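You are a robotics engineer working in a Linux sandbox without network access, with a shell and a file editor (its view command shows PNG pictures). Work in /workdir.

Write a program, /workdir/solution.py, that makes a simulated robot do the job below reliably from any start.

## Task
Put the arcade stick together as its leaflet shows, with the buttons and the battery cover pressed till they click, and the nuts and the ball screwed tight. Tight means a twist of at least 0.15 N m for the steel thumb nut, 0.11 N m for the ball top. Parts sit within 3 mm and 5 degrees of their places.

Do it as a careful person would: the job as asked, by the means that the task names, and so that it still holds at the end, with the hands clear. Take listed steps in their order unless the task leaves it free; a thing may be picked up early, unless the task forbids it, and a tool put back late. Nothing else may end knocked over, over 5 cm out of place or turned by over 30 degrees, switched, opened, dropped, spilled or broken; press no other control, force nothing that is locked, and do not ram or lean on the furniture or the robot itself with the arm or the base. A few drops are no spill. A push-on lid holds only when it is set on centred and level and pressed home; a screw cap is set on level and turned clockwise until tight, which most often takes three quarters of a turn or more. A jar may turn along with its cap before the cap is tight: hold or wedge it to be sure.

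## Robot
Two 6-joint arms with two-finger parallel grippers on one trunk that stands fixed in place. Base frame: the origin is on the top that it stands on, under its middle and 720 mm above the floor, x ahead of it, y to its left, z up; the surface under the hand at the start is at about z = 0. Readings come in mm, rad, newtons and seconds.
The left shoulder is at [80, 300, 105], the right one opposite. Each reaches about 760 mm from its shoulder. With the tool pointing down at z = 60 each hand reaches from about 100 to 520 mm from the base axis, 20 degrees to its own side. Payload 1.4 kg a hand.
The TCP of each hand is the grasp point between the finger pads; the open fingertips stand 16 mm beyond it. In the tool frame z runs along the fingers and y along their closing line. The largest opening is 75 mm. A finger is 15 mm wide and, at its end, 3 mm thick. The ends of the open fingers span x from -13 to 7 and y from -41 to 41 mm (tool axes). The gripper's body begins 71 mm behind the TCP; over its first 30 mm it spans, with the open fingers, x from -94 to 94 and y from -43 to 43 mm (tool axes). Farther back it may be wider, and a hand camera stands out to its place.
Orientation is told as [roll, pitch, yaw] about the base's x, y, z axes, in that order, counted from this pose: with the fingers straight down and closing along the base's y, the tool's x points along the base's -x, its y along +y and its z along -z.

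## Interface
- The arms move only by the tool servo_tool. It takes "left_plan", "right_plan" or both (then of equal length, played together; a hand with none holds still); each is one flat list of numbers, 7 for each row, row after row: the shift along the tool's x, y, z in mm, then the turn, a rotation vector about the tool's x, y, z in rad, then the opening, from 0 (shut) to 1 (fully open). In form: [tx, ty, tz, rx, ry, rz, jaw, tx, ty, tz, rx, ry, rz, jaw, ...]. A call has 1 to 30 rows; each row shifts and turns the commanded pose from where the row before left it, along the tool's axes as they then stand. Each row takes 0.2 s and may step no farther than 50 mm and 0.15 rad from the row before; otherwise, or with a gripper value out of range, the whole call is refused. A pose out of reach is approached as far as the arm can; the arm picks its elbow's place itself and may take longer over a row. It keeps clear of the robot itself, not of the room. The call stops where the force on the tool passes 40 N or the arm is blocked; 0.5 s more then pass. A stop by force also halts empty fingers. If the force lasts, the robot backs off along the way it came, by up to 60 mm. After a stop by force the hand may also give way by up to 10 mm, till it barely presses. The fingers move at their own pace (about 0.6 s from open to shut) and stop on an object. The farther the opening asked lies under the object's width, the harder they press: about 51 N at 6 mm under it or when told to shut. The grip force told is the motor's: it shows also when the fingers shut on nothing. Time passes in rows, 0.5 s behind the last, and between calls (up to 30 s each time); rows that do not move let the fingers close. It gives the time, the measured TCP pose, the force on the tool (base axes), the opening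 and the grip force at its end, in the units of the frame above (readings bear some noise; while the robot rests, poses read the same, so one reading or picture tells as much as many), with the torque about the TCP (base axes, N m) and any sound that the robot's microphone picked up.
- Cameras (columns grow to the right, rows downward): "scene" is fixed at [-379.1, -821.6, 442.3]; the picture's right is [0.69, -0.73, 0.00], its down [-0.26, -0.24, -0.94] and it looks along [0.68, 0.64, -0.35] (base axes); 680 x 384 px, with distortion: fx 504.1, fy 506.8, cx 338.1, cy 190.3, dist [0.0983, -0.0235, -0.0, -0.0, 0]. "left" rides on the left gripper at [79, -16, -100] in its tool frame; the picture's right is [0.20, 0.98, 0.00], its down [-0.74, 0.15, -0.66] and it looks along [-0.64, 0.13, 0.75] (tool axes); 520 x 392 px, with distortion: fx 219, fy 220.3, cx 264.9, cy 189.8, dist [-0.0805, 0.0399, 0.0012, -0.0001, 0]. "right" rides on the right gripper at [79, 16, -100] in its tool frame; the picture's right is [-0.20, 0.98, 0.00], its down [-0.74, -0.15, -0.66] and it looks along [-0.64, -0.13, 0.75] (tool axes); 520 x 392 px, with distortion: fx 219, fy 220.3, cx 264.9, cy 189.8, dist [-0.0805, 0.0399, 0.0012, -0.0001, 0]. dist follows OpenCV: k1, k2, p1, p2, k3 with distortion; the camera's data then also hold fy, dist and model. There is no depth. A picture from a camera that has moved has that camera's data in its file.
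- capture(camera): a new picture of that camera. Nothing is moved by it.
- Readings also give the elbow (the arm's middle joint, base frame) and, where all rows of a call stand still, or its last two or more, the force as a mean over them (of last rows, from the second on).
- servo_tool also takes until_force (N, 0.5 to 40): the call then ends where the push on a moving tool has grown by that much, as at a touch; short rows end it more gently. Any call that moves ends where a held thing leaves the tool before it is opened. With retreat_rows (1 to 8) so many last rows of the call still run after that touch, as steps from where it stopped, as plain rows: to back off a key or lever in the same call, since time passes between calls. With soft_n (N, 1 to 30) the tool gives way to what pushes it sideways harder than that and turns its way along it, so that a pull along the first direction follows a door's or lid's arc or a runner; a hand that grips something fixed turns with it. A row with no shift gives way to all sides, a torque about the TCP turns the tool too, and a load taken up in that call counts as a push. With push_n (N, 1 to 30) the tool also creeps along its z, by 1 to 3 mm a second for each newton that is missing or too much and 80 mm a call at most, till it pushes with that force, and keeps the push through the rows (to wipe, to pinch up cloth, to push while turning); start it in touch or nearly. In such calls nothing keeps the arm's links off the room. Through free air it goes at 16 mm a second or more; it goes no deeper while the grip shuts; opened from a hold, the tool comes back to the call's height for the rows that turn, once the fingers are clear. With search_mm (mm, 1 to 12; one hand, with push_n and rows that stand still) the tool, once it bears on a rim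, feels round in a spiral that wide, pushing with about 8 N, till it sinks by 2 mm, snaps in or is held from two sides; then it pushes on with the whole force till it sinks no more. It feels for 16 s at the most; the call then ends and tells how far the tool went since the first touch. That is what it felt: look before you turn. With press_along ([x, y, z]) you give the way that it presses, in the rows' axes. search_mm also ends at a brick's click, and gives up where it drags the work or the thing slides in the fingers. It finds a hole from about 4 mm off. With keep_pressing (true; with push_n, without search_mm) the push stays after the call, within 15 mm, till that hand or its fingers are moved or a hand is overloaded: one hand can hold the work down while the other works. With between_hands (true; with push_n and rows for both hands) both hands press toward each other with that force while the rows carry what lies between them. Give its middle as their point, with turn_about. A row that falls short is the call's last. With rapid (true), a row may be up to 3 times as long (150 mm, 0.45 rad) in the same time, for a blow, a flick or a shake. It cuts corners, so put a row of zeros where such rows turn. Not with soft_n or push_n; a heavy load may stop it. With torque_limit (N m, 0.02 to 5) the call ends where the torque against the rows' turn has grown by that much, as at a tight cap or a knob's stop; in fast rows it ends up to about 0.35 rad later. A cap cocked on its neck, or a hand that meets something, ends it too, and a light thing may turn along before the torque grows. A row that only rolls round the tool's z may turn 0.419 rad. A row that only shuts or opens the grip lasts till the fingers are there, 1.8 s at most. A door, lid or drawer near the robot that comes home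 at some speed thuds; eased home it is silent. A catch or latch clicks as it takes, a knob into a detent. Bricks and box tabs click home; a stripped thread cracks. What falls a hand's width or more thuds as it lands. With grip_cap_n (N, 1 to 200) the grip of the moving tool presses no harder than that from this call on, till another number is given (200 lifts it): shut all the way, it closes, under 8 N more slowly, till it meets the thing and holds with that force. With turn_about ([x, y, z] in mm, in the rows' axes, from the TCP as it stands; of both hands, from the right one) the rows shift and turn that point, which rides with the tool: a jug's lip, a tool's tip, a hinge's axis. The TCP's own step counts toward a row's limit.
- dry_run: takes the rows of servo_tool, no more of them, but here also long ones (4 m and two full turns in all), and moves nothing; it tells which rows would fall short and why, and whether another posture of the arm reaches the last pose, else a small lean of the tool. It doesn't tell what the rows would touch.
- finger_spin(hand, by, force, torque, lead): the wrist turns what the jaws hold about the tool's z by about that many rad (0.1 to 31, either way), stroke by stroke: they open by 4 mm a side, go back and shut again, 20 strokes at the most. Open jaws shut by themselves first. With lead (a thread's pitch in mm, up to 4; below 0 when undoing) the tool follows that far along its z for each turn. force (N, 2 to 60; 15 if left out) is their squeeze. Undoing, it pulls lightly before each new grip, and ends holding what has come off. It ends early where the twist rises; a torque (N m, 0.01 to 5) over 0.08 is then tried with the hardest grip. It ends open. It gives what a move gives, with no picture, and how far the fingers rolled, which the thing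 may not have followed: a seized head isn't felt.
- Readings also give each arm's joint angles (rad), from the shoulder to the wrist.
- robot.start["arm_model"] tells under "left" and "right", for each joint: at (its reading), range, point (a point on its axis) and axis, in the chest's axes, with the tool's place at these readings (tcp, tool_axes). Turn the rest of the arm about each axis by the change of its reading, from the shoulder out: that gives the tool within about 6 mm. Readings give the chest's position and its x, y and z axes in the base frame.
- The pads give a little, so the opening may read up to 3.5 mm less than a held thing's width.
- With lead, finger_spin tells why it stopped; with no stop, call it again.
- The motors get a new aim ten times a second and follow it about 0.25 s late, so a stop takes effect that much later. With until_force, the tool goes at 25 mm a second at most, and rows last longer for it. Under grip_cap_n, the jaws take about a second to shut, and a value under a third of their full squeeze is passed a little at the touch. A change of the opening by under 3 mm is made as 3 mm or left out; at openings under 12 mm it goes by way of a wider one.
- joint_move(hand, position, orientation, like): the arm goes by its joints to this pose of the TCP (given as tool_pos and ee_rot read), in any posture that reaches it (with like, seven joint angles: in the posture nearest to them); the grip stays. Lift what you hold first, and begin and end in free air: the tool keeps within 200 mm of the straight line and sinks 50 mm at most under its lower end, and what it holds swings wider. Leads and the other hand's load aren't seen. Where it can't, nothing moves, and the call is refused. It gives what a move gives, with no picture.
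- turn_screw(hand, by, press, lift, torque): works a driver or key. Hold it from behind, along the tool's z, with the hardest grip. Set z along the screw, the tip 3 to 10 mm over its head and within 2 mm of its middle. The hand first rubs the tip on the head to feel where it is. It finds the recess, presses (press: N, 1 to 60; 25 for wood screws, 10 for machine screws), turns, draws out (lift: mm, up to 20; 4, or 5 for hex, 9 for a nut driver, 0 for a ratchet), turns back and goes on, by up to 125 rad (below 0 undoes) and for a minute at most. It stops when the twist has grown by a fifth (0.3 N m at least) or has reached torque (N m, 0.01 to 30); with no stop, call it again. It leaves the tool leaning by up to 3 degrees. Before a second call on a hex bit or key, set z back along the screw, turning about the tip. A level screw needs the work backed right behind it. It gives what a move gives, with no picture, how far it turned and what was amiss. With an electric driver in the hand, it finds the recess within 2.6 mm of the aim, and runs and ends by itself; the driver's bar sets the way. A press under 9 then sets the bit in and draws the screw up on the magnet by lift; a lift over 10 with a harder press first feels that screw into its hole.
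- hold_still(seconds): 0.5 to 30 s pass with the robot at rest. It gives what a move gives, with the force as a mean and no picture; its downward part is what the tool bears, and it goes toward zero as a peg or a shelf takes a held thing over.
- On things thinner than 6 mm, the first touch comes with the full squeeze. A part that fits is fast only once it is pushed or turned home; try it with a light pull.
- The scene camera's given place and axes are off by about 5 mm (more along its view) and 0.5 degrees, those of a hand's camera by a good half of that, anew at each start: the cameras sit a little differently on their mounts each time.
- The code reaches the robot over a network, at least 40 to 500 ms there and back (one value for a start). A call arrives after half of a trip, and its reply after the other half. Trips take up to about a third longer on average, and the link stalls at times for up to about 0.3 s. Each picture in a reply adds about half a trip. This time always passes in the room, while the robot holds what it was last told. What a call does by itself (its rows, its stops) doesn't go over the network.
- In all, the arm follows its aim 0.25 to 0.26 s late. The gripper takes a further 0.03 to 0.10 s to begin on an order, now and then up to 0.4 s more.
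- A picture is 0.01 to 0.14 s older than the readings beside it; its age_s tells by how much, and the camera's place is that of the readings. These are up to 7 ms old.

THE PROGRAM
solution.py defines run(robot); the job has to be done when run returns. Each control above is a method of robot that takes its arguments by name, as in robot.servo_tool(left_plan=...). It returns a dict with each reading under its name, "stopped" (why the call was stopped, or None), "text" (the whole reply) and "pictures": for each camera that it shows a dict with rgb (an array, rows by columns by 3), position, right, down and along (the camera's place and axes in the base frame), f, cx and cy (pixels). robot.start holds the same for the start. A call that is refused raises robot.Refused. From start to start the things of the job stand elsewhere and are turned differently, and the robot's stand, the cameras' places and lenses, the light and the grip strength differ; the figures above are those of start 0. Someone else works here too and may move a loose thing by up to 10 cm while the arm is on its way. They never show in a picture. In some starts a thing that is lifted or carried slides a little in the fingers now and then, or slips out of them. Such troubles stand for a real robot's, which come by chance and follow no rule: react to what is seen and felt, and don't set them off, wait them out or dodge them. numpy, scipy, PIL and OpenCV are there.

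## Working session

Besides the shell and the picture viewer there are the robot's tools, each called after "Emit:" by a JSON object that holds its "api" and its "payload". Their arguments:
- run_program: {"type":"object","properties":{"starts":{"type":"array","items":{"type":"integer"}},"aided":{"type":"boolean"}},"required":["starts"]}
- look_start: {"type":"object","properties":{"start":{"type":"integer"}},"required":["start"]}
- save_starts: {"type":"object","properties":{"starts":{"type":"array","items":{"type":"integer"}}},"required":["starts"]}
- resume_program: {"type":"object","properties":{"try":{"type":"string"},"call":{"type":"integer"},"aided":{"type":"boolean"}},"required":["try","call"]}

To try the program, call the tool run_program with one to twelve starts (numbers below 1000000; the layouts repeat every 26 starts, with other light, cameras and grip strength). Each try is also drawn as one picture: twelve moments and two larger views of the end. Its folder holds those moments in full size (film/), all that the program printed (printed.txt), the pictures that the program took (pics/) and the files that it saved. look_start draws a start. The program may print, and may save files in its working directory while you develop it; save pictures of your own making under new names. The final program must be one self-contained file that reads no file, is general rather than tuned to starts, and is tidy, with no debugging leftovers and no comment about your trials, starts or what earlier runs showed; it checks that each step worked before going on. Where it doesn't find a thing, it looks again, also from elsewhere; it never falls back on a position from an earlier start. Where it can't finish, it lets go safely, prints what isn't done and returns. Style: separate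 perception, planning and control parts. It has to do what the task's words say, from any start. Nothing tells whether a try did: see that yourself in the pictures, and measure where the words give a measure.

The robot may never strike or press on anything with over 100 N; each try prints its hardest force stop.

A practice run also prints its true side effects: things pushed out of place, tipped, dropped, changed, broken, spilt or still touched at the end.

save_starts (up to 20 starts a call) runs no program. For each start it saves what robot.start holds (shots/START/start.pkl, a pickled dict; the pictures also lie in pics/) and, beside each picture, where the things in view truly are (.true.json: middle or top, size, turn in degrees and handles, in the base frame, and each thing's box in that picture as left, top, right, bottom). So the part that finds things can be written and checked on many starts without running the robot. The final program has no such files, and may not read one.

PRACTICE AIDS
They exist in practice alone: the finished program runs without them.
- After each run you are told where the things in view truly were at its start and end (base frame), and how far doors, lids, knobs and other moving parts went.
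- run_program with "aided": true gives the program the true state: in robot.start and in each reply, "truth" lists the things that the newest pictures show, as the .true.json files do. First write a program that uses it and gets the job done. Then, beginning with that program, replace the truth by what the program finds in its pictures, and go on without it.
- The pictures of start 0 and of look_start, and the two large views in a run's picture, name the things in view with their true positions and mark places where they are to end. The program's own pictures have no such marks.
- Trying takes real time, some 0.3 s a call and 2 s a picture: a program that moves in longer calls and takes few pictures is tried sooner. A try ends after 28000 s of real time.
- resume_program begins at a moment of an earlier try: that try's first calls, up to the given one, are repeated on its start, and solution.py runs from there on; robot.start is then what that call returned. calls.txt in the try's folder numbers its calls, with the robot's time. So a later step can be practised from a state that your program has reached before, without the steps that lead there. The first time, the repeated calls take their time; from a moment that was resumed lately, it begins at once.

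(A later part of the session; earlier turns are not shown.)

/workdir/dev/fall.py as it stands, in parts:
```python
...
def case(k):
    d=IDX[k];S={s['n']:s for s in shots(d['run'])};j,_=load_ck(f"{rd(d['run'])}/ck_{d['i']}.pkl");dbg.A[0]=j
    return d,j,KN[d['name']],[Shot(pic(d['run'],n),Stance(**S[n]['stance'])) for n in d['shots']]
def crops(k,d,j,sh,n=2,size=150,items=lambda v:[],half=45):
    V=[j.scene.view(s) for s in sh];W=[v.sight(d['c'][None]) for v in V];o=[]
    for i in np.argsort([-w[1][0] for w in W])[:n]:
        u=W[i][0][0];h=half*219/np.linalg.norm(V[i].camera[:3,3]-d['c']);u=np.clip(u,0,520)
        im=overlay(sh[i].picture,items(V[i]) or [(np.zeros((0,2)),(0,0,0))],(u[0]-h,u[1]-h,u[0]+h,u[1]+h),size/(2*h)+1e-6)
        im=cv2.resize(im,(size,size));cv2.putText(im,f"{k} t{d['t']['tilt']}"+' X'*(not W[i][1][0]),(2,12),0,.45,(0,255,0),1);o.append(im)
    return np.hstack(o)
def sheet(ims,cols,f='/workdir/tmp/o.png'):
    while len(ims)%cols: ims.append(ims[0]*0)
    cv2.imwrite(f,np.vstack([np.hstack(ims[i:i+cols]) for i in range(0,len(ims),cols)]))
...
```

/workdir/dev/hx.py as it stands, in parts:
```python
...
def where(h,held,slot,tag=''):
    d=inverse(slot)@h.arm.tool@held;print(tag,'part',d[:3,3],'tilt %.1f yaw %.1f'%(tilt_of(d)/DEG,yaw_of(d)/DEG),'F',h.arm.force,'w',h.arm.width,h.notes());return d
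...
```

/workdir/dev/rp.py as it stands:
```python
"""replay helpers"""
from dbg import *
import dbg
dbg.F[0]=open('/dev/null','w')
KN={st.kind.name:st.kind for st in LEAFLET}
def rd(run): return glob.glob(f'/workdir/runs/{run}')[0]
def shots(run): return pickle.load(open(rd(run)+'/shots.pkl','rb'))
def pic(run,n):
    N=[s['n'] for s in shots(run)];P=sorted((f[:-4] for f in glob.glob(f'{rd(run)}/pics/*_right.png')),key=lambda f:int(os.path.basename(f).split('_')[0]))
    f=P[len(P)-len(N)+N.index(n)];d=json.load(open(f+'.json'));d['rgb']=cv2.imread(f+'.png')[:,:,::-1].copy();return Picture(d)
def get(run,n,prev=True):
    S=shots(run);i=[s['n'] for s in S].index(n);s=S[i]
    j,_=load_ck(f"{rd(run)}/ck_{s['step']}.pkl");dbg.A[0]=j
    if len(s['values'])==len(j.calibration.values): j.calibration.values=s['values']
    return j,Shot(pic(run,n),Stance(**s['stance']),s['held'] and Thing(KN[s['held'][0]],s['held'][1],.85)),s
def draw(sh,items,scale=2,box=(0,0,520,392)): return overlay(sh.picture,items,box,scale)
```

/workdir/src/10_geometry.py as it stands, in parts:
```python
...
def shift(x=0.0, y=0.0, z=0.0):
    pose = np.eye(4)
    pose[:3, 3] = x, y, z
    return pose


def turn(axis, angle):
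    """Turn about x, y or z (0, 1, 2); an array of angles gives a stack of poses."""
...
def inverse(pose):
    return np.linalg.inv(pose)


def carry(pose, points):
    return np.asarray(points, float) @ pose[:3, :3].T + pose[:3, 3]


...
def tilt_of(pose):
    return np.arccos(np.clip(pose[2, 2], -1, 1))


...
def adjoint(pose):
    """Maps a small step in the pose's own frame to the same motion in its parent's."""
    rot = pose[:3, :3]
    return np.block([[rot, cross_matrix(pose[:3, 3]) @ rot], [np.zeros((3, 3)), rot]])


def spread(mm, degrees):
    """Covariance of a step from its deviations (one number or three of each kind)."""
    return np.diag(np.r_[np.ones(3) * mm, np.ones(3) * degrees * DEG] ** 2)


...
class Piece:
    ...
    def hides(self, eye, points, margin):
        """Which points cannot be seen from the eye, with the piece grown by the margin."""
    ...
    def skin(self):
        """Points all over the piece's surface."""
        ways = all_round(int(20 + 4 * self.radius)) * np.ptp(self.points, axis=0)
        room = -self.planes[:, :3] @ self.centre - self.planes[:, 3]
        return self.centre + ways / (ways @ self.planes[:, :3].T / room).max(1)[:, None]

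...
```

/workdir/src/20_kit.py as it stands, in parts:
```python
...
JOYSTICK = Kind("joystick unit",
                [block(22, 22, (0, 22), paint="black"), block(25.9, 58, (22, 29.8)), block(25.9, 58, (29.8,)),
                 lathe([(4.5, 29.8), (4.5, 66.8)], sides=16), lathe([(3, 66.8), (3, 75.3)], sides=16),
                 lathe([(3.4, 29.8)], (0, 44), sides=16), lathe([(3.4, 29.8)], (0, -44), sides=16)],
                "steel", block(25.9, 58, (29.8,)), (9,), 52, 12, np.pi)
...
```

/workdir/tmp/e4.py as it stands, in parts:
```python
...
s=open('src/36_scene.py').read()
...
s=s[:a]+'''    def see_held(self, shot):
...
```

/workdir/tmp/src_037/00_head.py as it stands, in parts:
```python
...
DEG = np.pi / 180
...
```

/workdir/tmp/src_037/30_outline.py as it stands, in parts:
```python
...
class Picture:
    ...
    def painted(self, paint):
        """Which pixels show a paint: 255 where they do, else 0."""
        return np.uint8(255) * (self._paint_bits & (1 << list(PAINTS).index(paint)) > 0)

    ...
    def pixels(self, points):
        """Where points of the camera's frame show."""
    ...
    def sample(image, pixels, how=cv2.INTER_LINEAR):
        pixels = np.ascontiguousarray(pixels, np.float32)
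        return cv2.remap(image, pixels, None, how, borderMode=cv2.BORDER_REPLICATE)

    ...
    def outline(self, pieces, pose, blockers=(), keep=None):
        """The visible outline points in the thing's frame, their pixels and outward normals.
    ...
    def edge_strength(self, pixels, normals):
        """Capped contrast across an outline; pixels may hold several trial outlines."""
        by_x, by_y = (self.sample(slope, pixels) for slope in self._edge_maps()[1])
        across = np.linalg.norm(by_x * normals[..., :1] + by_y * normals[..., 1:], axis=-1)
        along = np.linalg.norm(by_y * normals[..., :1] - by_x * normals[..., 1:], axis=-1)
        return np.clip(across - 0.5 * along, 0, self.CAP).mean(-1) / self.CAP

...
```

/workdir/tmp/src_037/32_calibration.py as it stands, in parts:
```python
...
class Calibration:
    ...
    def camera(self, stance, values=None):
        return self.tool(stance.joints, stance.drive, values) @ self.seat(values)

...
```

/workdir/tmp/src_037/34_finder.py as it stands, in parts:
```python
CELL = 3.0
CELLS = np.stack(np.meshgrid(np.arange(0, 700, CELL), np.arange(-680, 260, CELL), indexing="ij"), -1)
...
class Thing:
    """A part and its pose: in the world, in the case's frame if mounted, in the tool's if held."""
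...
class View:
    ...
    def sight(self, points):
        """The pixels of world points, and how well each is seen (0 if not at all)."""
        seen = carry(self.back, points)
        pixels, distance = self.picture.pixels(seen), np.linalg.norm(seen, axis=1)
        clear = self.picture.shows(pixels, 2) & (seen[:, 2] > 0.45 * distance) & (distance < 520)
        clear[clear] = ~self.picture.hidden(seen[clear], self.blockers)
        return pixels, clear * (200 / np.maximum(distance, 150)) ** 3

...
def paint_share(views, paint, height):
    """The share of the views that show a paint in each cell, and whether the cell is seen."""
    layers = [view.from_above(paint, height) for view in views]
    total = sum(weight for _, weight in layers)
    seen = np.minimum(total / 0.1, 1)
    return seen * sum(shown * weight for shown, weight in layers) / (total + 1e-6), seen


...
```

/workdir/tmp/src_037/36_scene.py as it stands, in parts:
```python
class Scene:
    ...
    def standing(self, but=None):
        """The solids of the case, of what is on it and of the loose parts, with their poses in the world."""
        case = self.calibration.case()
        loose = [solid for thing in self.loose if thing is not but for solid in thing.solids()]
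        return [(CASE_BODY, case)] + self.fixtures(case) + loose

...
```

```bash
cd /workdir && OMP_NUM_THREADS=1 python - <<'E'
import pickle,collections
I=pickle.load(open('tmp/drops/index.pkl','rb'))
for k,d in enumerate(I): print(k,d['name'][:10],d['run'][4:],d['c'].round().astype(int),'tilt',d['t']['tilt'],d['t']['foot_top_z'],'from',d['at'][:3,3].round().astype(int))
E
grep -l "slipped" runs/*/debug.txt runs/*/printed.txt 2>/dev/null
```

```text
0 battery pa start0 [ 128 -493   17] tilt 0 [0.0, 33.0] from [ 150 -483  149]
1 battery pa start15 [ 191 -459   15] tilt 90 [0.0, 30.0] from [ 247 -416  151]
2 battery pa start17 [ 332 -262   61] tilt 90 [46.0, 76.0] from [ 315 -278  146]
3 battery pa start19 [ 153 -455   15] tilt 90 [0.0, 30.0] from [ 281 -368  150]
4 battery pa start20 [ 309 -197   59] tilt 59 [30.0, 89.0] from [ 316 -191  151]
5 battery pa start21 [ 444 -227   15] tilt 90 [0.0, 30.0] from [ 301 -184  148]
6 battery co start0 [ 244 -439   31] tilt 90 [0.0, 63.0] from [ 259 -383  149]
7 battery co start15 [ 307 -226   53] tilt 0 [46.0, 60.0] from [ 312 -200  148]
8 battery co start17 [ 249 -218   53] tilt 180 [46.0, 60.0] from [ 312 -248  152]
9 battery co start19 [ 298 -261   53] tilt 0 [46.0, 60.0] from [ 306 -241  150]
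10 battery co start20 [ 250 -414    7] tilt 180 [0.0, 14.0] from [ 287 -331  149]
11 battery co start21 [ 304 -198   53] tilt 0 [46.0, 60.0] from [ 302 -187  148]
12 white butt start15 [ 379 -565   14] tilt 124 [-10.0, 38.0] from [ 392 -537  119]
13 white butt start17 [ 346 -510   15] tilt 117 [-5.0, 34.0] from [ 308 -511  145]
14 white butt start20 [ 394 -380   14] tilt 0 [0.0, 29.0] from [ 361 -318  159]
15 white butt start21 [ 317 -441   13] tilt 80 [-6.0, 33.0] from [ 323 -324  148]
16 white butt start0 [ 305 -422   14] tilt 80 [-5.0, 32.0] from [ 324 -487  149]
17 white butt start15 [ 310 -516   14] tilt 80 [-9.0, 36.0] from [ 322 -530  123]
18 white butt start17 [ 568 -591   14] tilt 80 [-5.0, 32.0] from [ 339 -332  152]
19 white butt start19 [ 239 -380   14] tilt 0 [0.0, 29.0] from [ 204 -480  145]
20 white butt start21 [ 316 -303   46] tilt 0 [32.0, 60.0] from [ 315 -303  148]
21 green butt start0 [ 344 -350   14] tilt 0 [0.0, 29.0] from [ 338 -376  149]
22 green butt start17 [ 380 -381   17] tilt 118 [-11.0, 45.0] from [ 316 -331  153]
23 green butt start19 [ 306 -418   16] tilt 80 [-10.0, 43.0] from [ 318 -348  151]
24 green butt start21 [ 389 -390   16] tilt 7 [-1.0, 33.0] from [ 259 -302  147]
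25 yellow but start15 [ 307 -473   14] tilt 180 [0.0, 29.0] from [ 361 -428  151]
26 yellow but start17 [ 294 -277   60] tilt 0 [46.0, 75.0] from [ 269 -251  148]
27 yellow but start19 [ 340 -453   16] tilt 80 [-10.0, 43.0] from [ 341 -398  150]
28 yellow but start20 [ 476 -284   17] tilt 118 [-10.0, 44.0] from [ 335 -265  157]
29 yellow but start21 [ 39 -44  16] tilt 80 [-5.0, 38.0] from [ 255 -253  148]
30 red button start0 [ 289 -310   60] tilt 0 [46.0, 75.0] from [ 271 -254  149]
31 red button start15 [ 289 -394   14] tilt 0 [0.0, 29.0] from [ 299 -328  149]
32 red button start17 [ 225 -375   14] tilt 180 [0.0, 29.0] from [ 291 -359  144]
33 red button start19 [ 279 -262   74] tilt 0 [60.0, 88.0] from [ 257 -209  149]
34 red button start20 [ 259 -208   54] tilt 121 [26.0, 81.0] from [ 263 -206  149]
35 purple but start0 [ 476 -444   14] tilt 180 [0.0, 29.0] from [ 406 -401  152]
36 purple but start17 [ 258 -391   16] tilt 80 [-8.0, 41.0] from [ 243 -289  152]
37 purple but start20 [ 408 -438   14] tilt 0 [0.0, 29.0] from [ 339 -343  158]
38 purple but start21 [ 469 -499   16] tilt 80 [-9.0, 42.0] from [ 413 -420  167]
39 orange but start0 [275 -45  16] tilt 80 [-9.0, 42.0] from [ 199 -253  151]
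40 orange but start15 [ 260 -225   60] tilt 0 [46.0, 75.0] from [ 256 -223  150]
41 orange but start19 [430 145  16] tilt 80 [-10.0, 42.0] from [ 254 -237  145]
42 orange but start20 [ 468 -180   16] tilt 80 [-5.0, 38.0] from [ 295 -248  153]
43 blue butto start0 [ 183 -213   53] tilt 29 [29.0, 77.0] from [ 186 -208  148]
44 blue butto start17 [ 256 -451   14] tilt 0 [0.0, 29.0] from [ 288 -283  148]
45 blue butto start19 [ 360 -348   14] tilt 180 [0.0, 29.0] from [ 270 -235  149]
46 blue butto start20 [ 259 -112   38] tilt 80 [13.0, 63.0] from [ 208 -204  149]
47 blue butto start21 [227 197  17] tilt 118 [-8.0, 42.0] from [ 212 -190  151]
48 joystick u start0 [ 402 -139   29] tilt 78 [-4.0, 62.0] from [ 308 -154  153]
49 joystick u start17 [ 382 -162   35] tilt 65 [-5.0, 74.0] from [ 340 -127  153]
50 joystick u start20 [ 401 -143   38] tilt 0 [0.0, 76.0] from [ 327 -142  157]
51 joystick u start21 [ 373 -101   38] tilt 0 [0.0, 76.0] from [ 336 -107  161]
52 thumb nut start0 [242 -23   6] tilt 10 [0.0, 13.0] from [213 -73 157]
53 thumb nut start15 [273  71   5] tilt 0 [0.0, 9.0] from [274  69 136]
54 thumb nut start17 [272  88   5] tilt 0 [0.0, 9.0] from [273  88 105]
55 thumb nut start19 [200  35   5] tilt 0 [0.0, 9.0] from [199  36 104]
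56 thumb nut start20 [328 -74  51] tilt 0 [46.0, 55.0] from [292 -84 153]
57 thumb nut start21 [232  60   5] tilt 0 [0.0, 9.0] from [231  63 102]
58 thumb nut start0 [266 -77  51] tilt 0 [46.0, 55.0] from [ 261 -114  148]
59 thumb nut start15 [299 -59   5] tilt 0 [0.0, 9.0] from [ 302 -120  149]
60 thumb nut start17 [397 -83   5] tilt 0 [0.0, 9.0] from [396 -84 105]
61 thumb nut start19 [349  49   5] tilt 0 [0.0, 9.0] from [344  49 142]
62 thumb nut start20 [370 -42  11] tilt 90 [-4.0, 26.0] from [ 299 -120  150]
63 thumb nut start21 [320  90   5] tilt 0 [0.0, 9.0] from [304  71 141]
64 shaft slee start0 [352 -91  17] tilt 0 [0.0, 33.0] from [291 -97 162]
65 shaft slee start15 [199 -15  17] tilt 0 [0.0, 33.0] from [199 -17 118]
66 shaft slee start17 [205 -22  17] tilt 0 [0.0, 33.0] from [207 -19 122]
67 shaft slee start19 [ 371 -111    8] tilt 90 [-3.0, 20.0] from [ 242 -118  142]
68 shaft slee start20 [296 -50  17] tilt 0 [0.0, 33.0] from [274 -89 154]
69 shaft slee start21 [249 -29  17] tilt 0 [0.0, 33.0] from [249 -27 117]
70 dust washe start0 [245   7  10] tilt 14 [-1.0, 22.0] from [239 -27 149]
71 dust washe start15 [252  10   6] tilt 0 [0.0, 11.0] from [265 -36 150]
72 dust washe start17 [111 -37   6] tilt 0 [0.0, 11.0] from [110 -38 109]
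73 dust washe start19 [194   4   6] tilt 0 [0.0, 11.0] from [ 236 -115  151]
74 dust washe start20 [241 -20   6] tilt 0 [0.0, 11.0] from [242 -19 141]
75 dust washe start21 [167  -5   6] tilt 0 [0.0, 11.0] from [205 -57 149]
76 ball top start0 [ 226 -116   38] tilt 166 [17.0, 59.0] from [ 221 -123  148]
77 ball top start15 [371 122  16] tilt 0 [0.0, 32.0] from [ 257 -115  151]
78 ball top start17 [302 -73  62] tilt 0 [46.0, 78.0] from [ 257 -113  146]
79 ball top start19 [330 -65  62] tilt 0 [46.0, 78.0] from [301 -86 145]
80 ball top start21 [354 131  17] tilt 90 [-5.0, 40.0] from [287 -76 172]
runs/030_start8/debug.txt
runs/035_start36/debug.txt
runs/030_start8/printed.txt
runs/035_start36/printed.txt
runs/038_start88/printed.txt
```

```bash
cd /workdir && for r in 030_start8 035_start36; do echo == $r; grep -n -B8 -A4 "slipped" runs/$r/debug.txt | cut -c1-330 | head -40; cat runs/$r/printed.txt | head; done; cat runs/038_start88/printed.txt | head -20; ls runs | wc -l
```

```text
== 030_start8
560-  feel_in False
561-    #349 t567 n1 tcp [ 276.5 -113.7   77.5] y32 F [ 0.2 -0.8 -9.5] Mz 0.01 w 21.8 g 36.0 part [  8.2 -11.8  14.8]  
562-  shot #350
563-  case [-0.02 -0.06  0.51  0.03 -0.    0.  ] places 2
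564-  TROUBLE the case has moved
565-  TRUTH scene [('arcade stick case', [338.0, -196.0, 32.0], [0.0, 65.0], -86.0, 0), ('steel thumb nut', [357.0, 51.0, 5.0], [0.0, 9.0], -101.0, 0), ('steel thumb nut', [280.0, -112.0, 63.0], [59.0, 68.0], -99.0, 0)]
566-  TRUTH right [('arcade stick case', [338.0, -196.0, 32.0], [0.0, 65.0], -86.0, 0), ('steel thumb nut', [357.0, 51.0, 5.0], [0.0, 9.0], -101.0, 0), ('steel thumb nut', [280.0, -112.0, 63.0], [59.0, 68.0], -99.0, 0)]
567-    #353 t572 n5 tcp [ 284.5 -107.3  160.1] y33 F [-0.1 -0.8  0.1] Mz 0.01 w 0.0 g 28.1 part [-5.5  7.8 97.7]  ['stopped in row 4 (right hand): the held thing left the tool; the commanded pose is now the measured one']
568:  TROUBLE the thumb nut slipped out of the fingers
569-  TRUTH scene [('arcade stick case', [329.0, -204.0, 32.0], [0.0, 65.0], -81.0, 0), ('steel thumb nut', [357.0, 51.0, 5.0], [0.0, 9.0], -101.0, 0), ('steel thumb nut', [264.0, -125.0, 63.0], [59.0, 68.0], -88.0, 0)]
570-  TRUTH right [('arcade stick case', [329.0, -204.0, 32.0], [0.0, 65.0], -81.0, 0), ('steel thumb nut', [357.0, 51.0, 5.0], [0.0, 9.0], -101.0, 0), ('steel thumb nut', [264.0, -125.0, 63.0], [59.0, 68.0], -88.0, 0)]
571-  grasp at [358.  52.] roll -5 lean 16 clear 24 strain 0.0 r 458 foot inf skew 0
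572-    #356 t577 n8 tcp [357.7  48.7 152.4] y45 F [-1.7 -3.6 -2.4] Mz -0.02 w 34.9 g 0.1  
Trying again: the case has moved.
Trying again: the thumb nut slipped out of the fingers.
Trying again: the case has moved.
Trying again: the thumb nut does not go in.
Trying again: the thumb nut does not go in.
Trying again: the thumb nut does not go in.
GAVEUP the thumb nut could not be set in
The arcade stick is put together.
clock 1545.3 calls 895
== 035_start36
487-    #306 t467 n1 tcp [ 481.7 -138.6   53.4] y3 F [-2.9 -0.4 -0.4] Mz 0.02 w 21.1 g 0.0  
488-    #307 t468 n1 tcp [ 482.  -138.1   55.7] y3 F [-2.7 -0.6 -1.9] Mz 0.03 w 21.1 g 0.0  
489-  settled 0.7 1.2
490-    #308 t469 n1 tcp [ 482.2 -136.8   57.4] y3 F [-2.5 -1.7 -0.1] Mz 0.01 w 8.2 g 37.5 {'grip_cap_n': 40.0} 
491-  shot #309
492-  grasped [15.61 -0.29 55.5 ] axis [-15.9  -0.1] 0.97
493-    #310 t471 n3 tcp [ 480.  -138.2   69.2] y3 F [-1.  -1.6 -2.3] Mz 0.03 w 8.2 g 37.8  
494-    #311 t474 n16 tcp [ 461.  -133.8  155.9] y15 F [0.3 0.1 0.7] Mz 0.05 w 0.0 g 39.4  ['stopped in row 6 (right hand): the held thing left the tool; the commanded pose is now the measured one']
495:  TROUBLE the joystick unit slipped out of the fingers
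496-  TRUTH scene [('arcade stick case', [336.0, -203.0, 32.0], [0.0, 65.0], -91.0, 0), ('joystick unit', [444.0, -83.0, 38.0], [-5.0, 81.0], 4.0, 55)]
497-  TRUTH right [('arcade stick case', [336.0, -203.0, 32.0], [0.0, 65.0], -91.0, 0), ('joystick unit', [444.0, -83.0, 38.0], [-5.0, 81.0], 4.0, 55)]
498-    #314 t477 n6 tcp [ 381.5 -231.6  154. ] y12 F [1.6 0.7 1. ] Mz 0.01 w 0.0 g 39.0  
499-  shot #315
Trying again: the joystick unit slipped out of the fingers.
Trying again: no joystick unit stands on the table.
Trying again: the arm was stopped (out of reach).
Trying again: the arm was stopped (out of reach).
Trying again: the arm was stopped (out of reach).
Trying again: the arm was stopped (out of reach).
GAVEUP the joystick unit could not be set in
Stopped: the joystick unit could not be set in. Not done: joystick unit, thumb nut, thumb nut, shaft sleeve, dust washer, ball top.
clock 540.6 calls 344
Trying again: the green button slipped out of the fingers.
The arcade stick is put together.
114
```

```bash
cd /workdir/dev && export OMP_NUM_THREADS=1 && (O=/workdir/tmp/oa.png timeout 560 python t40.py $(seq 0 2 80) > /workdir/tmp/a.txt 2>&1 &  O=/workdir/tmp/ob.png timeout 560 python t40.py $(seq 1 2 79) > /workdir/tmp/b.txt 2>&1; wait); cat /workdir/tmp/a.txt /workdir/tmp/b.txt | sort -n
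```

```text
0 battery pack t  0 trace 0/1 e4 s0.44 v4 | tilt 10 err 5.3 rank 5 J [381.     0.76 316.     0.52] t 2+2 BAD
1 battery pack t 90 trace 0/1 e5 s0.67 v4 | tilt 134 err 7.3 rank 0 J [301.     0.54 306.     0.88] t 2+2 BAD
2 battery pack t 90 trace 0/3 e10 s0.66 v4 | tilt 88 err 5.4 rank 10 J [271.     0.67 255.     0.86] t 3+2 BAD
3 battery pack t 90 trace 0/1 e19 s0.72 v2 | tilt 113 err 28.9 rank 9 J [113.     0.57 163.     0.87] t 2+1 BAD
4 battery pack t 59 trace 0/1 e15 s0.63 v4 | tilt 59 err 1.0 rank 3 J [337.     0.94 272.     0.94] t 2+2 
5 battery pack t 90 trace 0/1 e21 s0.63 v4 | tilt 139 err 10.3 rank 1 J [246.     0.59 269.     0.87] t 2+2 BAD
6 battery cove t 90 trace 6/12 e11 s0.44 v4 | tilt 91 err 2.1 rank 9 J [276.     0.95 308.     0.88] t 2+2 
7 battery cove t  0 trace 1/14 e10 s0.55 v4 | tilt 12 err 5.5 rank 3 J [342.     0.77 304.     1.  ] t 2+2 BAD
8 battery cove t180 trace 2/13 e13 s0.48 v4 | tilt 2 err 0.4 rank 0 J [287.     0.98 331.     0.98] t 2+2 BAD
9 battery cove t  0 trace 4/13 e9 s0.47 v4 | tilt 71 err 12.5 rank 1 J [164.     0.22 279.     0.97] t 2+2 BAD
10 battery cove t180 trace 0/17 e2 s0.71 v4 | tilt 75 err 3.9 rank 3 J [298.     0.59 333.     0.98] t 2+2 BAD
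11 battery cove t  0 trace 1/9 e12 s0.53 v4 | tilt 11 err 2.2 rank 0 J [275.     0.87 302.     1.  ] t 2+2 
12 white button t124 trace 2/3 e16 s0.17 v4 | tilt 126 err 4.0 rank 3 J [121.     0.88 317.     0.86] t 1+2 
13 white button t117 trace 1/3 e14 s0.20 v4 | tilt 119 err 1.0 rank 10 J [109.     0.94 341.     0.84] t 1+2 
14 white button t  0 trace 1/4 e143 s0.22 v4 | tilt 6 err 2.4 rank 0 J [100.     1.   299.     0.97] t 1+2 
15 white button t 80 trace 3/5 e240 s0.23 v4 | tilt 79 err 0.6 rank 2 J [107.     0.97 358.     0.81] t 2+2 
16 white button t 80 trace 2/3 e85 s0.07 v4 | tilt 78 err 0.8 rank 2 J [116.     0.99 360.     0.87] t 1+2 
17 white button t 80 trace 1/4 e7 s0.46 v4 | tilt 77 err 2.8 rank 2 J [126.     1.   385.     0.92] t 1+2 
18 white button t 80 trace 1/3 e140 s0.27 v4 | tilt 88 err 3.4 rank 5 J [ 83.     0.76 314.     0.75] t 1+2 
19 white button t  0 trace 0/6 e5 s0.60 v4 | tilt 49 err 4.0 rank 4 J [152.     0.83 322.     0.91] t 1+2 BAD
20 white button t  0 trace 2/6 e2 s0.43 v4 | tilt 51 err 2.4 rank 2 J [107.     0.75 310.     0.84] t 1+2 BAD
21 green button t  0 trace 0/3 e4 s0.64 v4 | tilt 82 err 13.3 rank 5 J [133.     0.35 314.     0.7 ] t 1+2 BAD
22 green button t118 trace 1/2 e13 s0.22 v4 | tilt 121 err 1.4 rank 2 J [115.     0.89 349.     0.74] t 2+2 
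23 green button t 80 trace 0/6 e7 s0.46 v4 | tilt 80 err 2.2 rank 4 J [146.     0.97 432.     0.78] t 1+2 
24 green button t  7 trace 0/2 e151 s0.24 unseen
25 yellow butto t180 trace 1/2 e12 s0.13 v4 | tilt 162 err 2.0 rank 0 J [137.     0.87 318.     0.78] t 1+2 BAD
26 yellow butto t  0 trace 0/1 e6 s0.58 v4 | tilt 72 err 5.6 rank 7 J [155.     0.55 394.     0.79] t 1+2 BAD
27 yellow butto t 80 trace 0/2 e8 s0.38 v4 | tilt 80 err 2.0 rank 11 J [132.     0.92 442.     0.76] t 1+2 
28 yellow butto t118 trace 0/4 e4 s0.33 v4 | tilt 118 err 1.3 rank 9 J [115.     0.89 439.     0.67] t 2+2 
29 yellow butto t 80 trace 1/2 e45 s0.17 v2 | tilt 161 err 250.5 rank 2 J [0. 0. 0. 0.] t 1+1 BAD
30 red button   t  0 trace 0/2 e5 s0.69 v4 | tilt 51 err 9.3 rank 8 J [156.     0.59 375.     0.97] t 2+2 BAD
31 red button   t  0 trace 0/2 e4 s0.69 v4 | tilt 99 err 25.5 rank 4 J [136.     0.35 414.     0.24] t 1+2 BAD
32 red button   t180 trace 1/2 e7 s0.11 v4 | tilt 171 err 1.5 rank 9 J [127.     0.92 317.     0.63] t 1+1 
33 red button   t  0 trace 0/4 e12 s0.49 v4 | tilt 65 err 7.8 rank 4 J [188.     0.59 407.     0.94] t 1+2 BAD
34 red button   t121 trace 0/3 e14 s0.44 v4 | tilt 139 err 7.5 rank 6 J [127.     0.7  339.     0.97] t 1+2 BAD
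35 purple butto t180 trace 1/2 e9 s0.14 v4 | tilt 174 err 1.2 rank 11 J [113.     1.   330.     0.87] t 1+2 
36 purple butto t 80 trace 0/3 e7 s0.45 v4 | tilt 81 err 1.3 rank 3 J [141.     0.91 427.     0.8 ] t 1+1 
37 purple butto t  0 trace 0/2 e7 s0.66 v4 | tilt 5 err 2.2 rank 1 J [147.     1.   399.     0.83] t 1+2 
38 purple butto t 80 trace 0/3 e19 s0.27 v4 | tilt 80 err 1.6 rank 6 J [125.     0.89 412.     0.65] t 1+1 
39 orange butto t 80 trace 0/2 e33 s0.20 v2 | tilt 67 err 76.0 rank 0 J [ 2.    0.   13.    0.92] t 1+0 BAD
40 orange butto t  0 trace 0/2 e4 s0.64 v4 | tilt 33 err 6.4 rank 4 J [151.     0.54 380.     0.8 ] t 1+1 BAD
41 orange butto t 80 trace 1/2 e337 s0.12 unseen
42 orange butto t 80 trace 0/3 e23 s0.21 v4 | tilt 80 err 4.0 rank 0 J [124.     0.7  349.     0.64] t 1+1 
43 blue button  t 29 trace 0/1 e1 s0.67 v4 | tilt 11 err 2.2 rank 3 J [172.     0.72 343.     0.96] t 1+1 BAD
44 blue button  t  0 trace 0/2 e14 s0.73 v3 | tilt 4 err 2.4 rank 0 J [111.     0.96 314.     0.88] t 1+1 
45 blue button  t180 trace 2/3 e8 s0.08 v3 | tilt 177 err 2.2 rank 5 J [ 43.     0.63 145.     0.92] t 1+1 
46 blue button  t 80 trace 0/3 e7 s0.40 v4 | tilt 81 err 1.3 rank 2 J [ 72.    0.9 208.    1. ] t 1+1 
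47 blue button  t118 trace 0/1 e390 s0.23 v1 | tilt 126 err 26.0 rank 0 J [32.    0.75 45.    1.  ] t 1+0 BAD
48 joystick uni t 78 trace 4/11 e19 s0.30 v4 | tilt 71 err 3.3 rank 3 J [826.     0.52 906.     0.68] t 2+3 
49 joystick uni t 65 trace 6/13 e20 s0.15 v3 | tilt 94 err 19.0 rank 3 J [888.     0.5  734.     0.67] t 2+2 BAD
50 joystick uni t  0 trace 3/15 e39 s0.52 v4 | tilt 1 err 0.7 rank 0 J [1095.      0.91  779.      0.88] t 2+3 
51 joystick uni t  0 trace 4/14 e38 s0.51 v4 | tilt 1 err 1.1 rank 5 J [1146.      0.88  757.      0.92] t 2+3 
52 thumb nut    t 10 trace 6/10 e94 s0.14 v4 | tilt 32 err 3.4 rank 2 J [215.     0.73 143.     1.  ] t 1+1 BAD
53 thumb nut    t  0 trace 2/8 e6 s0.55 v4 | tilt 151 err 5.1 rank 7 J [159.     0.75 147.     0.97] t 1+1 BAD
54 thumb nut    t  0 trace 1/9 e5 s0.49 v4 | tilt 151 err 3.6 rank 0 J [159.     0.78 148.     0.98] t 1+1 BAD
55 thumb nut    t  0 trace 2/5 e2 s0.53 v4 | tilt 150 err 3.4 rank 11 J [156.     0.86 148.     0.94] t 1+1 BAD
56 thumb nut    t  0 trace 5/17 e2 s0.41 v4 | tilt 3 err 2.0 rank 7 J [227.     0.97 139.     0.88] t 1+1 
57 thumb nut    t  0 trace 4/14 e3 s0.47 v4 | tilt 149 err 3.2 rank 4 J [161.     0.81 148.     0.91] t 1+1 BAD
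58 thumb nut    t  0 trace 0/13 e3 s0.46 v4 | tilt 152 err 2.9 rank 1 J [160.     0.79 143.     0.93] t 1+1 BAD
59 thumb nut    t  0 trace 2/14 e4 s0.50 v4 | tilt 139 err 2.2 rank 1 J [100.     0.83  96.     0.97] t 1+1 BAD
60 thumb nut    t  0 trace 2/15 e2 s0.48 v4 | tilt 2 err 1.0 rank 11 J [257.     0.89 146.     0.84] t 1+1 
61 thumb nut    t  0 trace 2/9 e3 s0.51 v4 | tilt 32 err 3.5 rank 9 J [244.    0.7 146.    1. ] t 1+1 BAD
62 thumb nut    t 90 trace 5/14 e35 s0.42 v4 | tilt 152 err 34.2 rank 3 J [127.    0.8 149.    1. ] t 1+1 BAD
63 thumb nut    t  0 trace 8/15 e1 s0.45 v4 | tilt 34 err 3.2 rank 2 J [235.     0.68 148.     0.97] t 1+1 BAD
64 shaft sleeve t  0 trace 2/4 e6 s0.37 v4 | tilt 1 err 0.6 rank 11 J [159.     0.9  198.     0.75] t 1+1 
65 shaft sleeve t  0 trace 1/2 e6 s0.34 v4 | tilt 1 err 2.5 rank 1 J [167.     0.89 194.     0.63] t 1+1 
66 shaft sleeve t  0 trace 0/2 e7 s0.32 v4 | tilt 1 err 0.7 rank 7 J [166.     0.93 194.     0.6 ] t 1+1 
67 shaft sleeve t 90 trace 1/4 e2 s0.57 v4 | tilt 96 err 0.7 rank 6 J [113.     0.96 128.     0.95] t 1+1 
68 shaft sleeve t  0 trace 0/3 e10 s0.44 v4 | tilt 1 err 2.4 rank 5 J [139.     0.98 178.     0.76] t 1+1 
69 shaft sleeve t  0 trace 0/2 e6 s0.33 v4 | tilt 2 err 1.1 rank 5 J [164.     0.96 195.     0.6 ] t 1+1 
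70 dust washer  t 14 trace 0/19 e6 s0.57 v4 | tilt 14 err 1.8 rank 2 J [248.     0.96 348.     0.91] t 1+2 
71 dust washer  t  0 trace 3/19 e7 s0.51 v4 | tilt 1 err 2.6 rank 0 J [265.     0.99 358.     0.88] t 1+2 
72 dust washer  t  0 trace 3/19 e7 s0.45 v4 | tilt 0 err 1.1 rank 2 J [260.     1.   355.     0.75] t 1+1 
73 dust washer  t  0 trace 6/20 e10 s0.51 v4 | tilt 0 err 2.3 rank 4 J [241.     0.96 339.     0.7 ] t 1+2 
74 dust washer  t  0 trace 4/18 e5 s0.47 v4 | tilt 1 err 2.8 rank 0 J [253.     1.   354.     0.82] t 1+1 
75 dust washer  t  0 trace 3/21 e8 s0.46 v4 | tilt 3 err 0.4 rank 6 J [279.     0.98 356.     0.65] t 1+2 
76 ball top     t166 trace 1/5 e1 s0.74 v4 | tilt 18 err 4.7 rank 1 J [ 50.   1. 154.   1.] t 1+1 BAD
77 ball top     t  0 trace 1/4 e17 s0.69 v4 | tilt 17 err 3.6 rank 0 J [120.     0.94 221.     0.94] t 1+1 BAD
78 ball top     t  0 trace 0/6 e4 s0.71 v4 | tilt 11 err 0.4 rank 0 J [165.     0.93 220.     0.99] t 1+1 
79 ball top     t  0 trace 1/6 e0 s0.67 v4 | tilt 46 err 0.5 rank 2 J [156.     0.98 193.     0.97] t 1+1 BAD
80 ball top     t 90 trace 0/3 e19 s0.71 v4 | tilt 141 err 1.5 rank 4 J [168.     0.85 208.     0.98] t 1+1 BAD
```

```bash
cd /workdir && cat > src/35_fallen.py <<'E'


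def traces(kind, views, floor):
    """Patches of the kind's paint on a level floor, as things whose score tells how clear they are."""
    share, _ = paint_share(views, kind.paint, floor + 2)
    glow = cv2.GaussianBlur(share, (0, 0), 9 / CELL) - cv2.GaussianBlur(share, (0, 0), 36 / CELL)
    peaks = np.argwhere((glow == cv2.dilate(glow, np.ones((15, 15)))) & (glow > 0.06))
    return [Thing(kind, shift(*CELLS[i, j], floor), glow[i, j]) for i, j in peaks]


class Sighting:
    """Finds the pose of a part that may lie any way up, from several views of it."""
    VIEW_NOISE = spread(0.5, 0.5)

    def __init__(self, kind, views):
        self.kind, self.views = kind, views
        self.skin = np.vstack([piece.skin for piece in kind.solids])
        self.dark = np.concatenate([np.full(len(piece.skin), piece.paint is not None) for piece in kind.solids])
        self.middle = shift(z=kind.height / 2)
        self.paints = [cv2.merge([cv2.GaussianBlur(view.picture.painted(paint) / np.float32(255), (0, 0), 1.5)
                                  for paint in (kind.paint, "black")]) for view in views]

    def _likeness(self, pose, shifts):
        """How well paints and edges speak for a pose, and for that pose shifted."""
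        total = np.zeros(len(shifts))
        for view, paints in zip(self.views, self.paints):
            def shifted(points):
                return view.picture.pixels(carry(view.back @ pose, points) + (shifts @ view.camera[:3, :3])[:, None])
            eye = carry(inverse(pose), view.camera[:3, 3])
            shown = ~np.any([piece.hides(eye, self.skin, -0.15) for piece in self.kind.solids], 0)
            shown &= view.sight(carry(pose, self.skin))[1] > 0
            rim, _, normals = view.picture.outline(self.kind.pieces, view.back @ pose, view.blockers)
            if shown.any() and len(rim):
                few = slice(None, None, 1 + shown.sum() // 40)
                found = view.picture.sample(paints, shifted(self.skin[shown][few]))
                total += WP * shown.sum() * (np.where(self.dark[shown][few], found[..., 1], found[..., 0]).mean(1) - 0.5)
                few = slice(None, None, 1 + len(rim) // 40)
                total += len(rim) * (view.picture.edge_strength(shifted(rim[few]), normals[few]) - BASE)
        return total

    def _lying(self, place):
        """The part every way up, with its lowest point at the height of a place."""
        corners = np.vstack([piece.points for piece in self.kind.solids])
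        for tilt, spin in product(np.arange(0, 181, 15) * DEG, (0, np.pi / 2) if self.kind.period else (0,)):
            pose = turn(1, tilt) @ turn(2, spin) @ inverse(self.middle)
            pose[2, 3] -= carry(pose, corners)[:, 2].min()
            count = 24 if self.kind.period else int(1.5 + 23 * np.sin(tilt))
            yield from place @ turn(2, np.arange(count) * 2 * np.pi / count) @ pose

    def guesses(self, place):
        steps = np.arange(-24, 25, 2.0)
        shifts = np.array([(x, y, 0) for x, y in product(steps, steps) if np.hypot(x, y) < 25])
        scored = [(self._likeness(pose, shifts), pose) for pose in self._lying(place)]
        return [shift(*shifts[scores.argmax()]) @ pose for scores, pose in sorted(scored, key=lambda s: -s[0].max())]

    def onto_edges(self, pose):
        covariance = adjoint(self.middle) @ spread([1.5, 1.5, 1.5], 5.0) @ adjoint(self.middle).T
        for view in self.views * 2:
            covariance = covariance + self.VIEW_NOISE
            fit = view.fit(self.kind.pieces, pose, covariance, 3.0)
            pose, covariance = fit.pose, np.linalg.inv(np.linalg.inv(covariance) + fit.information)
        return pose

    def judge(self, pose):
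        fits = [view.fit(self.kind.pieces, pose, 2 * self.VIEW_NOISE, 2.0) for view in self.views]
        seen, held = sum(fit.seen for fit in fits), sum(fit.seen * fit.support for fit in fits)
        return seen, held / (seen + 1e-9), self._likeness(pose, np.zeros((1, 3)))[0]


WP, BASE = 1.0, 0.3
E
cat > dev/t41.py <<'E'
from fall import *
import time
ims=[];R={}
for k in map(int,sys.argv[1:]):
    d,j,kind,sh=case(k);t0=time.time();sc=j.scene;rng=np.random.default_rng(k)
    V=[sc.view(s,sc.standing()) for s in sh]
    o=f"{k} {kind.name[:12]:12s} t{d['t']['tilt']:3d}"
    place=shift(*d['c'][:2]+rng.uniform(-10,10,2),0 if d['c'][2]<45 else 46)
    W=np.array([v.sight(place[:3,3][None]+[0,0,25])[1][0] for v in V]);V=[V[i] for i in np.argsort(-W)[:4] if W[i]>0.2]
    if len(V)<2: print(o,'unseen');continue
    S=Sighting(kind,V);G=S.guesses(place);t1=time.time()
    P=[S.onto_edges(p) for p in G[:24]];J=np.array([S.judge(p) for p in P]);ev=J[:,0]*(J[:,1]-.6)+.3*J[:,2];b=ev.argmax()
    def bad(p): return bool(np.linalg.norm(carry(p,[0,0,kind.height/2])-d['c'])>6 or abs(tilt_of(p)/DEG-d['t']['tilt'])>15)
    c=carry(P[b],[0,0,kind.height/2]);err=np.linalg.norm(c-d['c'])
    g=next((i for i,p in enumerate(G) if not bad(p)),-1);ok=[i for i in np.argsort(-ev) if not bad(P[i])]
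    print(o,f"v{len(V)} | tilt {tilt_of(P[b])/DEG:.0f} err {err:.1f} rank {b} g{g} J {J[b].round(2)} t {t1-t0:.0f}+{time.time()-t1:.0f}",f'BAD {J[ok[0]].round(2) if ok else None}'*bad(P[b]),flush=True)
    R[k]=(P,J,[bad(p) for p in P])
    if bad(P[b]): ims.append(crops(k,d,j,sh,half=80 if kind is JOYSTICK else 45,items=lambda v:[(v.picture.outline(kind.pieces,v.back@P[b])[1],(255,0,255))]))
f=os.environ.get('O','/workdir/tmp/o.png');pickle.dump(R,open(f+'.pkl','wb'))
if ims: sheet(ims,4,f)
E
cd dev && export OMP_NUM_THREADS=1 && (O=/workdir/tmp/oa.png timeout 560 python t41.py 0 2 8 10 20 26 30 32 34 40 48 52 54 62 76 80 > /workdir/tmp/a.txt 2>&1 &  O=/workdir/tmp/ob.png timeout 560 python t41.py 1 5 7 9 13 19 21 23 25 31 43 49 53 67 77 79 > /workdir/tmp/b.txt 2>&1; wait); cat /workdir/tmp/a.txt /workdir/tmp/b.txt | sort -n
```

```text
0 battery pack t  0 v4 | tilt 1 err 1.7 rank 0 g0 J [377.     0.99 222.2 ] t 16+4 
1 battery pack t 90 v4 | tilt 95 err 1.4 rank 10 g0 J [336.     0.9  240.78] t 18+4 
2 battery pack t 90 v4 | tilt 92 err 0.7 rank 4 g0 J [250.     0.98 199.5 ] t 17+4 
5 battery pack t 90 v4 | tilt 89 err 0.7 rank 0 g0 J [331.     0.86 178.26] t 17+4 
7 battery cove t  0 v4 | tilt 8 err 1.5 rank 7 g2 J [323.     0.92 314.55] t 16+4 
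8 battery cove t180 v4 | tilt 175 err 1.4 rank 6 g0 J [652.     0.78 482.  ] t 17+4 
9 battery cove t  0 v4 | tilt 1 err 0.8 rank 15 g6 J [311.     0.94 254.4 ] t 16+4 
10 battery cove t180 v4 | tilt 171 err 3.8 rank 0 g0 J [618.     0.85 399.9 ] t 15+4 
13 white button t117 v4 | tilt 120 err 1.0 rank 0 g1 J [109.     0.95 110.89] t 4+3 
19 white button t  0 v4 | tilt 4 err 1.1 rank 6 g1 J [166.     0.99 189.7 ] t 5+3 
20 white button t  0 v4 | tilt 96 err 12.3 rank 16 g-1 J [114.     0.55  92.8 ] t 5+3 BAD None
21 green button t  0 v4 | tilt 9 err 1.6 rank 3 g2 J [141.     0.99 132.04] t 4+3 
23 green button t 80 v4 | tilt 80 err 2.1 rank 4 g0 J [147.     0.97 143.97] t 4+3 
25 yellow butto t180 v4 | tilt 152 err 8.1 rank 20 g0 J [140.     0.81  79.63] t 4+3 BAD None
26 yellow butto t  0 v4 | tilt 3 err 1.2 rank 8 g1 J [170.    1.  157.1] t 5+4 
30 red button   t  0 v4 | tilt 2 err 1.1 rank 2 g0 J [191.     0.99 249.49] t 5+3 
31 red button   t  0 v4 | tilt 12 err 2.5 rank 8 g0 J [169.     0.96 170.55] t 4+3 
32 red button   t180 v4 | tilt 169 err 1.0 rank 11 g6 J [144.     0.94  56.66] t 4+3 
34 red button   t121 v4 | tilt 143 err 10.9 rank 2 g-1 J [123.     0.79 167.89] t 5+4 BAD None
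40 orange butto t  0 v4 | tilt 1 err 0.7 rank 4 g0 J [161.     0.96 182.41] t 4+3 
43 blue button  t 29 v4 | tilt 26 err 0.6 rank 2 g-1 J [172.     0.78 238.16] t 4+3 
48 joystick uni t 78 v4 | tilt 65 err 8.0 rank 1 g0 J [954.     0.64 395.41] t 21+6 BAD [868.     0.64 342.14]
49 joystick uni t 65 v4 | tilt 65 err 2.1 rank 4 g0 J [1163.      0.8   466.55] t 20+6 
52 thumb nut    t 10 v4 | tilt 14 err 0.3 rank 15 g0 J [213.     0.9  164.31] t 4+3 
53 thumb nut    t  0 v4 | tilt 7 err 3.1 rank 8 g0 J [259.     0.93 196.54] t 4+3 
54 thumb nut    t  0 v4 | tilt 4 err 1.2 rank 13 g2 J [264.     0.95 181.61] t 4+3 
62 thumb nut    t 90 v4 | tilt 92 err 2.8 rank 7 g0 J [152.     0.84  58.34] t 4+3 
67 shaft sleeve t 90 v4 | tilt 96 err 0.6 rank 21 g0 J [112.     0.97  98.32] t 3+3 
76 ball top     t166 unseen
77 ball top     t  0 unseen
79 ball top     t  0 v4 | tilt 58 err 0.9 rank 14 g33 J [156.     0.94 167.44] t 4+3 BAD None
80 ball top     t 90 unseen
```

```bash
cd /workdir && cat > dev/t41.py <<'E'
from fall import *
import time
R={}
for k in map(int,sys.argv[1:]):
    d,j,kind,sh=case(k);t0=time.time();sc=j.scene;rng=np.random.default_rng(k)
    V=[sc.view(s,sc.standing()) for s in sh]
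    o=f"{k} {kind.name[:12]:12s} t{d['t']['tilt']:3d}"
    place=shift(*d['c'][:2]+rng.uniform(-10,10,2),0 if d['c'][2]<45 else 46)
    W=np.array([v.sight(place[:3,3][None]+[0,0,25])[1][0] for v in V]);V=[V[i] for i in np.argsort(-W)[:4] if W[i]>0.1]
    if len(V)<2: print(o,'unseen');continue
    S=Sighting(kind,V);G=S.guesses(place)[:16];t1=time.time()
    L=[S._likeness(p,np.zeros((1,3)))[0] for p in G]
    cov=adjoint(S.middle)@spread(1.5,4.)@adjoint(S.middle).T
    F=[[v.fit(kind.pieces,p,cov,3.) for v in V] for p in G]
    J=np.array([[sum(f.seen for f in fs),sum(f.seen*f.support for f in fs)/(1e-9+sum(f.seen for f in fs)),l] for fs,l in zip(F,L)])
    E=np.array([[np.linalg.norm(carry(p,[0,0,kind.height/2])-d['c']),tilt_of(p)/DEG] for p in G]);bad=(E[:,0]>6)|(abs(E[:,1]-d['t']['tilt'])>14)
    R[k]=(G,J,E,bad);g=np.argmin(bad)
    print(o,f"v{len(V)} | top {E[0].round(0)} {J[0].round(2)}",f'BAD good@{g} {J[g].round(2) if g else None}'*int(bad[0]),flush=True)
pickle.dump(R,open(os.environ.get('O','/workdir/tmp/o.png')+'.pkl','wb'))
E
cd dev && export OMP_NUM_THREADS=1 && (O=/workdir/tmp/oa.png timeout 570 python t41.py $(seq 0 2 80) > /workdir/tmp/a.txt 2>&1 &  O=/workdir/tmp/ob.png timeout 570 python t41.py $(seq 1 2 79) > /workdir/tmp/b.txt 2>&1; wait); cat /workdir/tmp/a.txt /workdir/tmp/b.txt | sort -n
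```

```text
0 battery pack t  0 v4 | top [3. 0.] [375.     0.99 199.09] 
1 battery pack t 90 v4 | top [ 4. 75.] [407.     0.79 299.05] BAD good@5 [359.     0.84 234.94]
2 battery pack t 90 v4 | top [ 5. 75.] [376.     0.7  215.31] BAD good@1 [252.     1.   196.46]
3 battery pack t 90 v2 | top [ 1. 90.] [198.     0.96 110.54] 
4 battery pack t 59 v4 | top [ 8. 60.] [397.     0.55 221.26] BAD good@0 None
5 battery pack t 90 v4 | top [ 0. 90.] [331.     0.86 175.38] 
6 battery cove t 90 v4 | top [ 1. 90.] [367.     0.71 206.35] 
7 battery cove t  0 v4 | top [ 7. 15.] [343.     0.81 273.  ] BAD good@0 None
8 battery cove t180 v4 | top [  5. 165.] [684.     0.77 459.14] BAD good@6 [631.     0.83 349.07]
9 battery cove t  0 v4 | top [  5. 165.] [567.     0.5  284.15] BAD good@15 [250.     0.97 206.11]
10 battery cove t180 v4 | top [  5. 165.] [609.     0.61 386.83] BAD good@2 [612.     0.72 356.66]
11 battery cove t  0 v4 | top [  5. 165.] [550.     0.51 319.26] BAD good@0 None
12 white button t124 v4 | top [  3. 120.] [124.     0.85  99.68] 
13 white button t117 v4 | top [  3. 135.] [100.     0.76  78.21] BAD good@1 [106.     0.97  94.42]
14 white button t  0 v4 | top [ 3. 15.] [119.     0.93 147.84] BAD good@2 [101.     1.   129.04]
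15 white button t 80 v4 | top [ 3. 90.] [104.     0.9   65.38] 
16 white button t 80 v4 | top [ 2. 90.] [121.     0.93 127.05] 
17 white button t 80 v4 | top [ 4. 90.] [130.     0.99 159.15] 
18 white button t 80 unseen
19 white button t  0 v4 | top [ 4. 30.] [161.     0.78 171.27] BAD good@2 [163.     0.99 172.24]
20 white button t  0 v4 | top [17. 90.] [123.     0.51  81.57] BAD good@0 None
21 green button t  0 v4 | top [ 6. 45.] [141.     0.67 127.99] BAD good@2 [144.     0.99 126.91]
22 green button t118 v4 | top [  1. 105.] [119.     0.86 104.5 ] 
23 green button t 80 v4 | top [ 4. 90.] [147.     0.9  138.39] 
24 green button t  7 v4 | top [ 3. 75.] [143.     0.69 157.57] BAD good@3 [115.     0.92 148.3 ]
25 yellow butto t180 v4 | top [  3. 165.] [135.     0.75  75.05] BAD good@0 None
26 yellow butto t  0 v4 | top [ 6. 75.] [162.     0.46 150.5 ] BAD good@8 [169.     1.   150.99]
27 yellow butto t 80 v4 | top [ 2. 90.] [132.     0.86 103.43] 
28 yellow butto t118 v4 | top [ 11. 150.] [119.     0.57  76.68] BAD good@8 [117.     0.9   51.71]
29 yellow butto t 80 unseen
30 red button   t  0 v4 | top [1. 0.] [189.     1.   244.99] 
31 red button   t  0 v4 | top [ 4. 15.] [184.     0.83 180.12] BAD good@4 [173.     0.97 182.8 ]
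32 red button   t180 v4 | top [  4. 150.] [149.     0.79  90.28] BAD good@0 None
33 red button   t  0 v4 | top [11. 45.] [190.     0.67 224.69] BAD good@0 None
34 red button   t121 v4 | top [ 12. 120.] [133.     0.52 161.29] BAD good@0 None
35 purple butto t180 v4 | top [  3. 165.] [122.     0.9  121.32] BAD good@3 [107.     1.   100.12]
36 purple butto t 80 v4 | top [ 2. 75.] [141.     0.91 116.1 ] 
37 purple butto t  0 v4 | top [ 4. 15.] [147.     0.9  140.73] BAD good@2 [145.     0.99 163.72]
38 purple butto t 80 v4 | top [  6. 105.] [128.     0.65  54.91] BAD good@2 [124.     0.88  56.58]
39 orange butto t 80 v2 | top [ 11. 105.] [48.    0.44 21.56] BAD good@1 [55.    0.78 21.63]
40 orange butto t  0 v4 | top [1. 0.] [160.     0.96 194.51] 
41 orange butto t 80 unseen
42 orange butto t 80 v4 | top [ 3. 90.] [129.     0.74  20.89] 
43 blue button  t 29 v4 | top [8. 0.] [186.     0.6  207.12] BAD good@0 None
44 blue button  t  0 v3 | top [ 6. 60.] [123.     0.64 115.64] BAD good@2 [112.     0.93 116.94]
45 blue button  t180 v4 | top [  3. 165.] [61.    0.8  54.54] BAD good@7 [53.    0.53 47.59]
46 blue button  t 80 unseen
47 blue button  t118 unseen
48 joystick uni t 78 v4 | top [ 3. 75.] [871.     0.77 174.37] 
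49 joystick uni t 65 v4 | top [ 4. 60.] [1168.      0.81  329.73] 
50 joystick uni t  0 v4 | top [2. 0.] [1091.      0.91  869.83] 
51 joystick uni t  0 v4 | top [1. 0.] [1148.      0.88  715.56] 
52 thumb nut    t 10 v4 | top [ 3. 15.] [219.     0.9  155.49] 
53 thumb nut    t  0 v4 | top [ 5. 15.] [260.     0.91 210.1 ] BAD good@2 [259.     0.93 208.91]
54 thumb nut    t  0 v4 | top [ 5. 30.] [267.     0.72 200.91] BAD good@2 [261.     0.94 191.14]
55 thumb nut    t  0 v4 | top [ 3. 15.] [256.     0.95 192.34] BAD good@6 [256.     0.95 184.85]
56 thumb nut    t  0 v4 | top [ 3. 15.] [241.     0.95 196.14] BAD good@5 [229.     0.99 183.77]
57 thumb nut    t  0 v4 | top [ 3. 15.] [266.     0.89 192.01] BAD good@2 [265.     0.95 181.94]
58 thumb nut    t  0 v4 | top [ 3. 15.] [248.     0.92 192.62] BAD good@6 [235.     0.94 170.53]
59 thumb nut    t  0 v4 | top [ 3. 15.] [150.     0.95 124.03] BAD good@5 [149.     0.85 117.19]
60 thumb nut    t  0 v4 | top [ 2. 15.] [256.    0.8 185.7] BAD good@12 [256.     0.83 165.78]
61 thumb nut    t  0 v4 | top [ 2. 15.] [252.     0.95 185.41] BAD good@8 [253.     0.94 171.57]
62 thumb nut    t 90 v4 | top [ 4. 75.] [192.     0.75  67.77] BAD good@7 [154.     0.89  61.09]
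63 thumb nut    t  0 v4 | top [2. 0.] [249.     0.94 178.82] 
64 shaft sleeve t  0 v4 | top [1. 0.] [158.     0.91 107.59] 
65 shaft sleeve t  0 v4 | top [3. 0.] [167.     0.93 118.48] 
66 shaft sleeve t  0 v4 | top [2. 0.] [166.     0.93 107.64] 
67 shaft sleeve t 90 v4 | top [ 2. 90.] [112.     0.96  98.87] 
68 shaft sleeve t  0 v4 | top [4. 0.] [139.     0.99 113.05] 
69 shaft sleeve t  0 v4 | top [3. 0.] [164.     0.97  99.14] 
70 dust washer  t 14 v4 | top [ 1. 15.] [253.     0.97 245.29] 
71 dust washer  t  0 v4 | top [3. 0.] [264.     1.   238.45] 
72 dust washer  t  0 v4 | top [1. 0.] [262.     1.   205.21] 
73 dust washer  t  0 v4 | top [2. 0.] [240.     0.96 185.01] 
74 dust washer  t  0 v4 | top [3. 0.] [254.     0.99 192.08] 
75 dust washer  t  0 v4 | top [1. 0.] [280.     0.98 202.  ] 
76 ball top     t166 unseen
77 ball top     t  0 v4 | top [  2. 150.] [164.     0.83 146.91] BAD good@0 None
78 ball top     t  0 v4 | top [  1. 135.] [202.     0.81 197.54] BAD good@0 None
79 ball top     t  0 v4 | top [ 2. 90.] [179.     0.81 166.99] BAD good@0 None
80 ball top     t 90 v4 | top [  4. 150.] [168.     0.82 157.51] BAD good@13 [156.     0.72 151.94]
```

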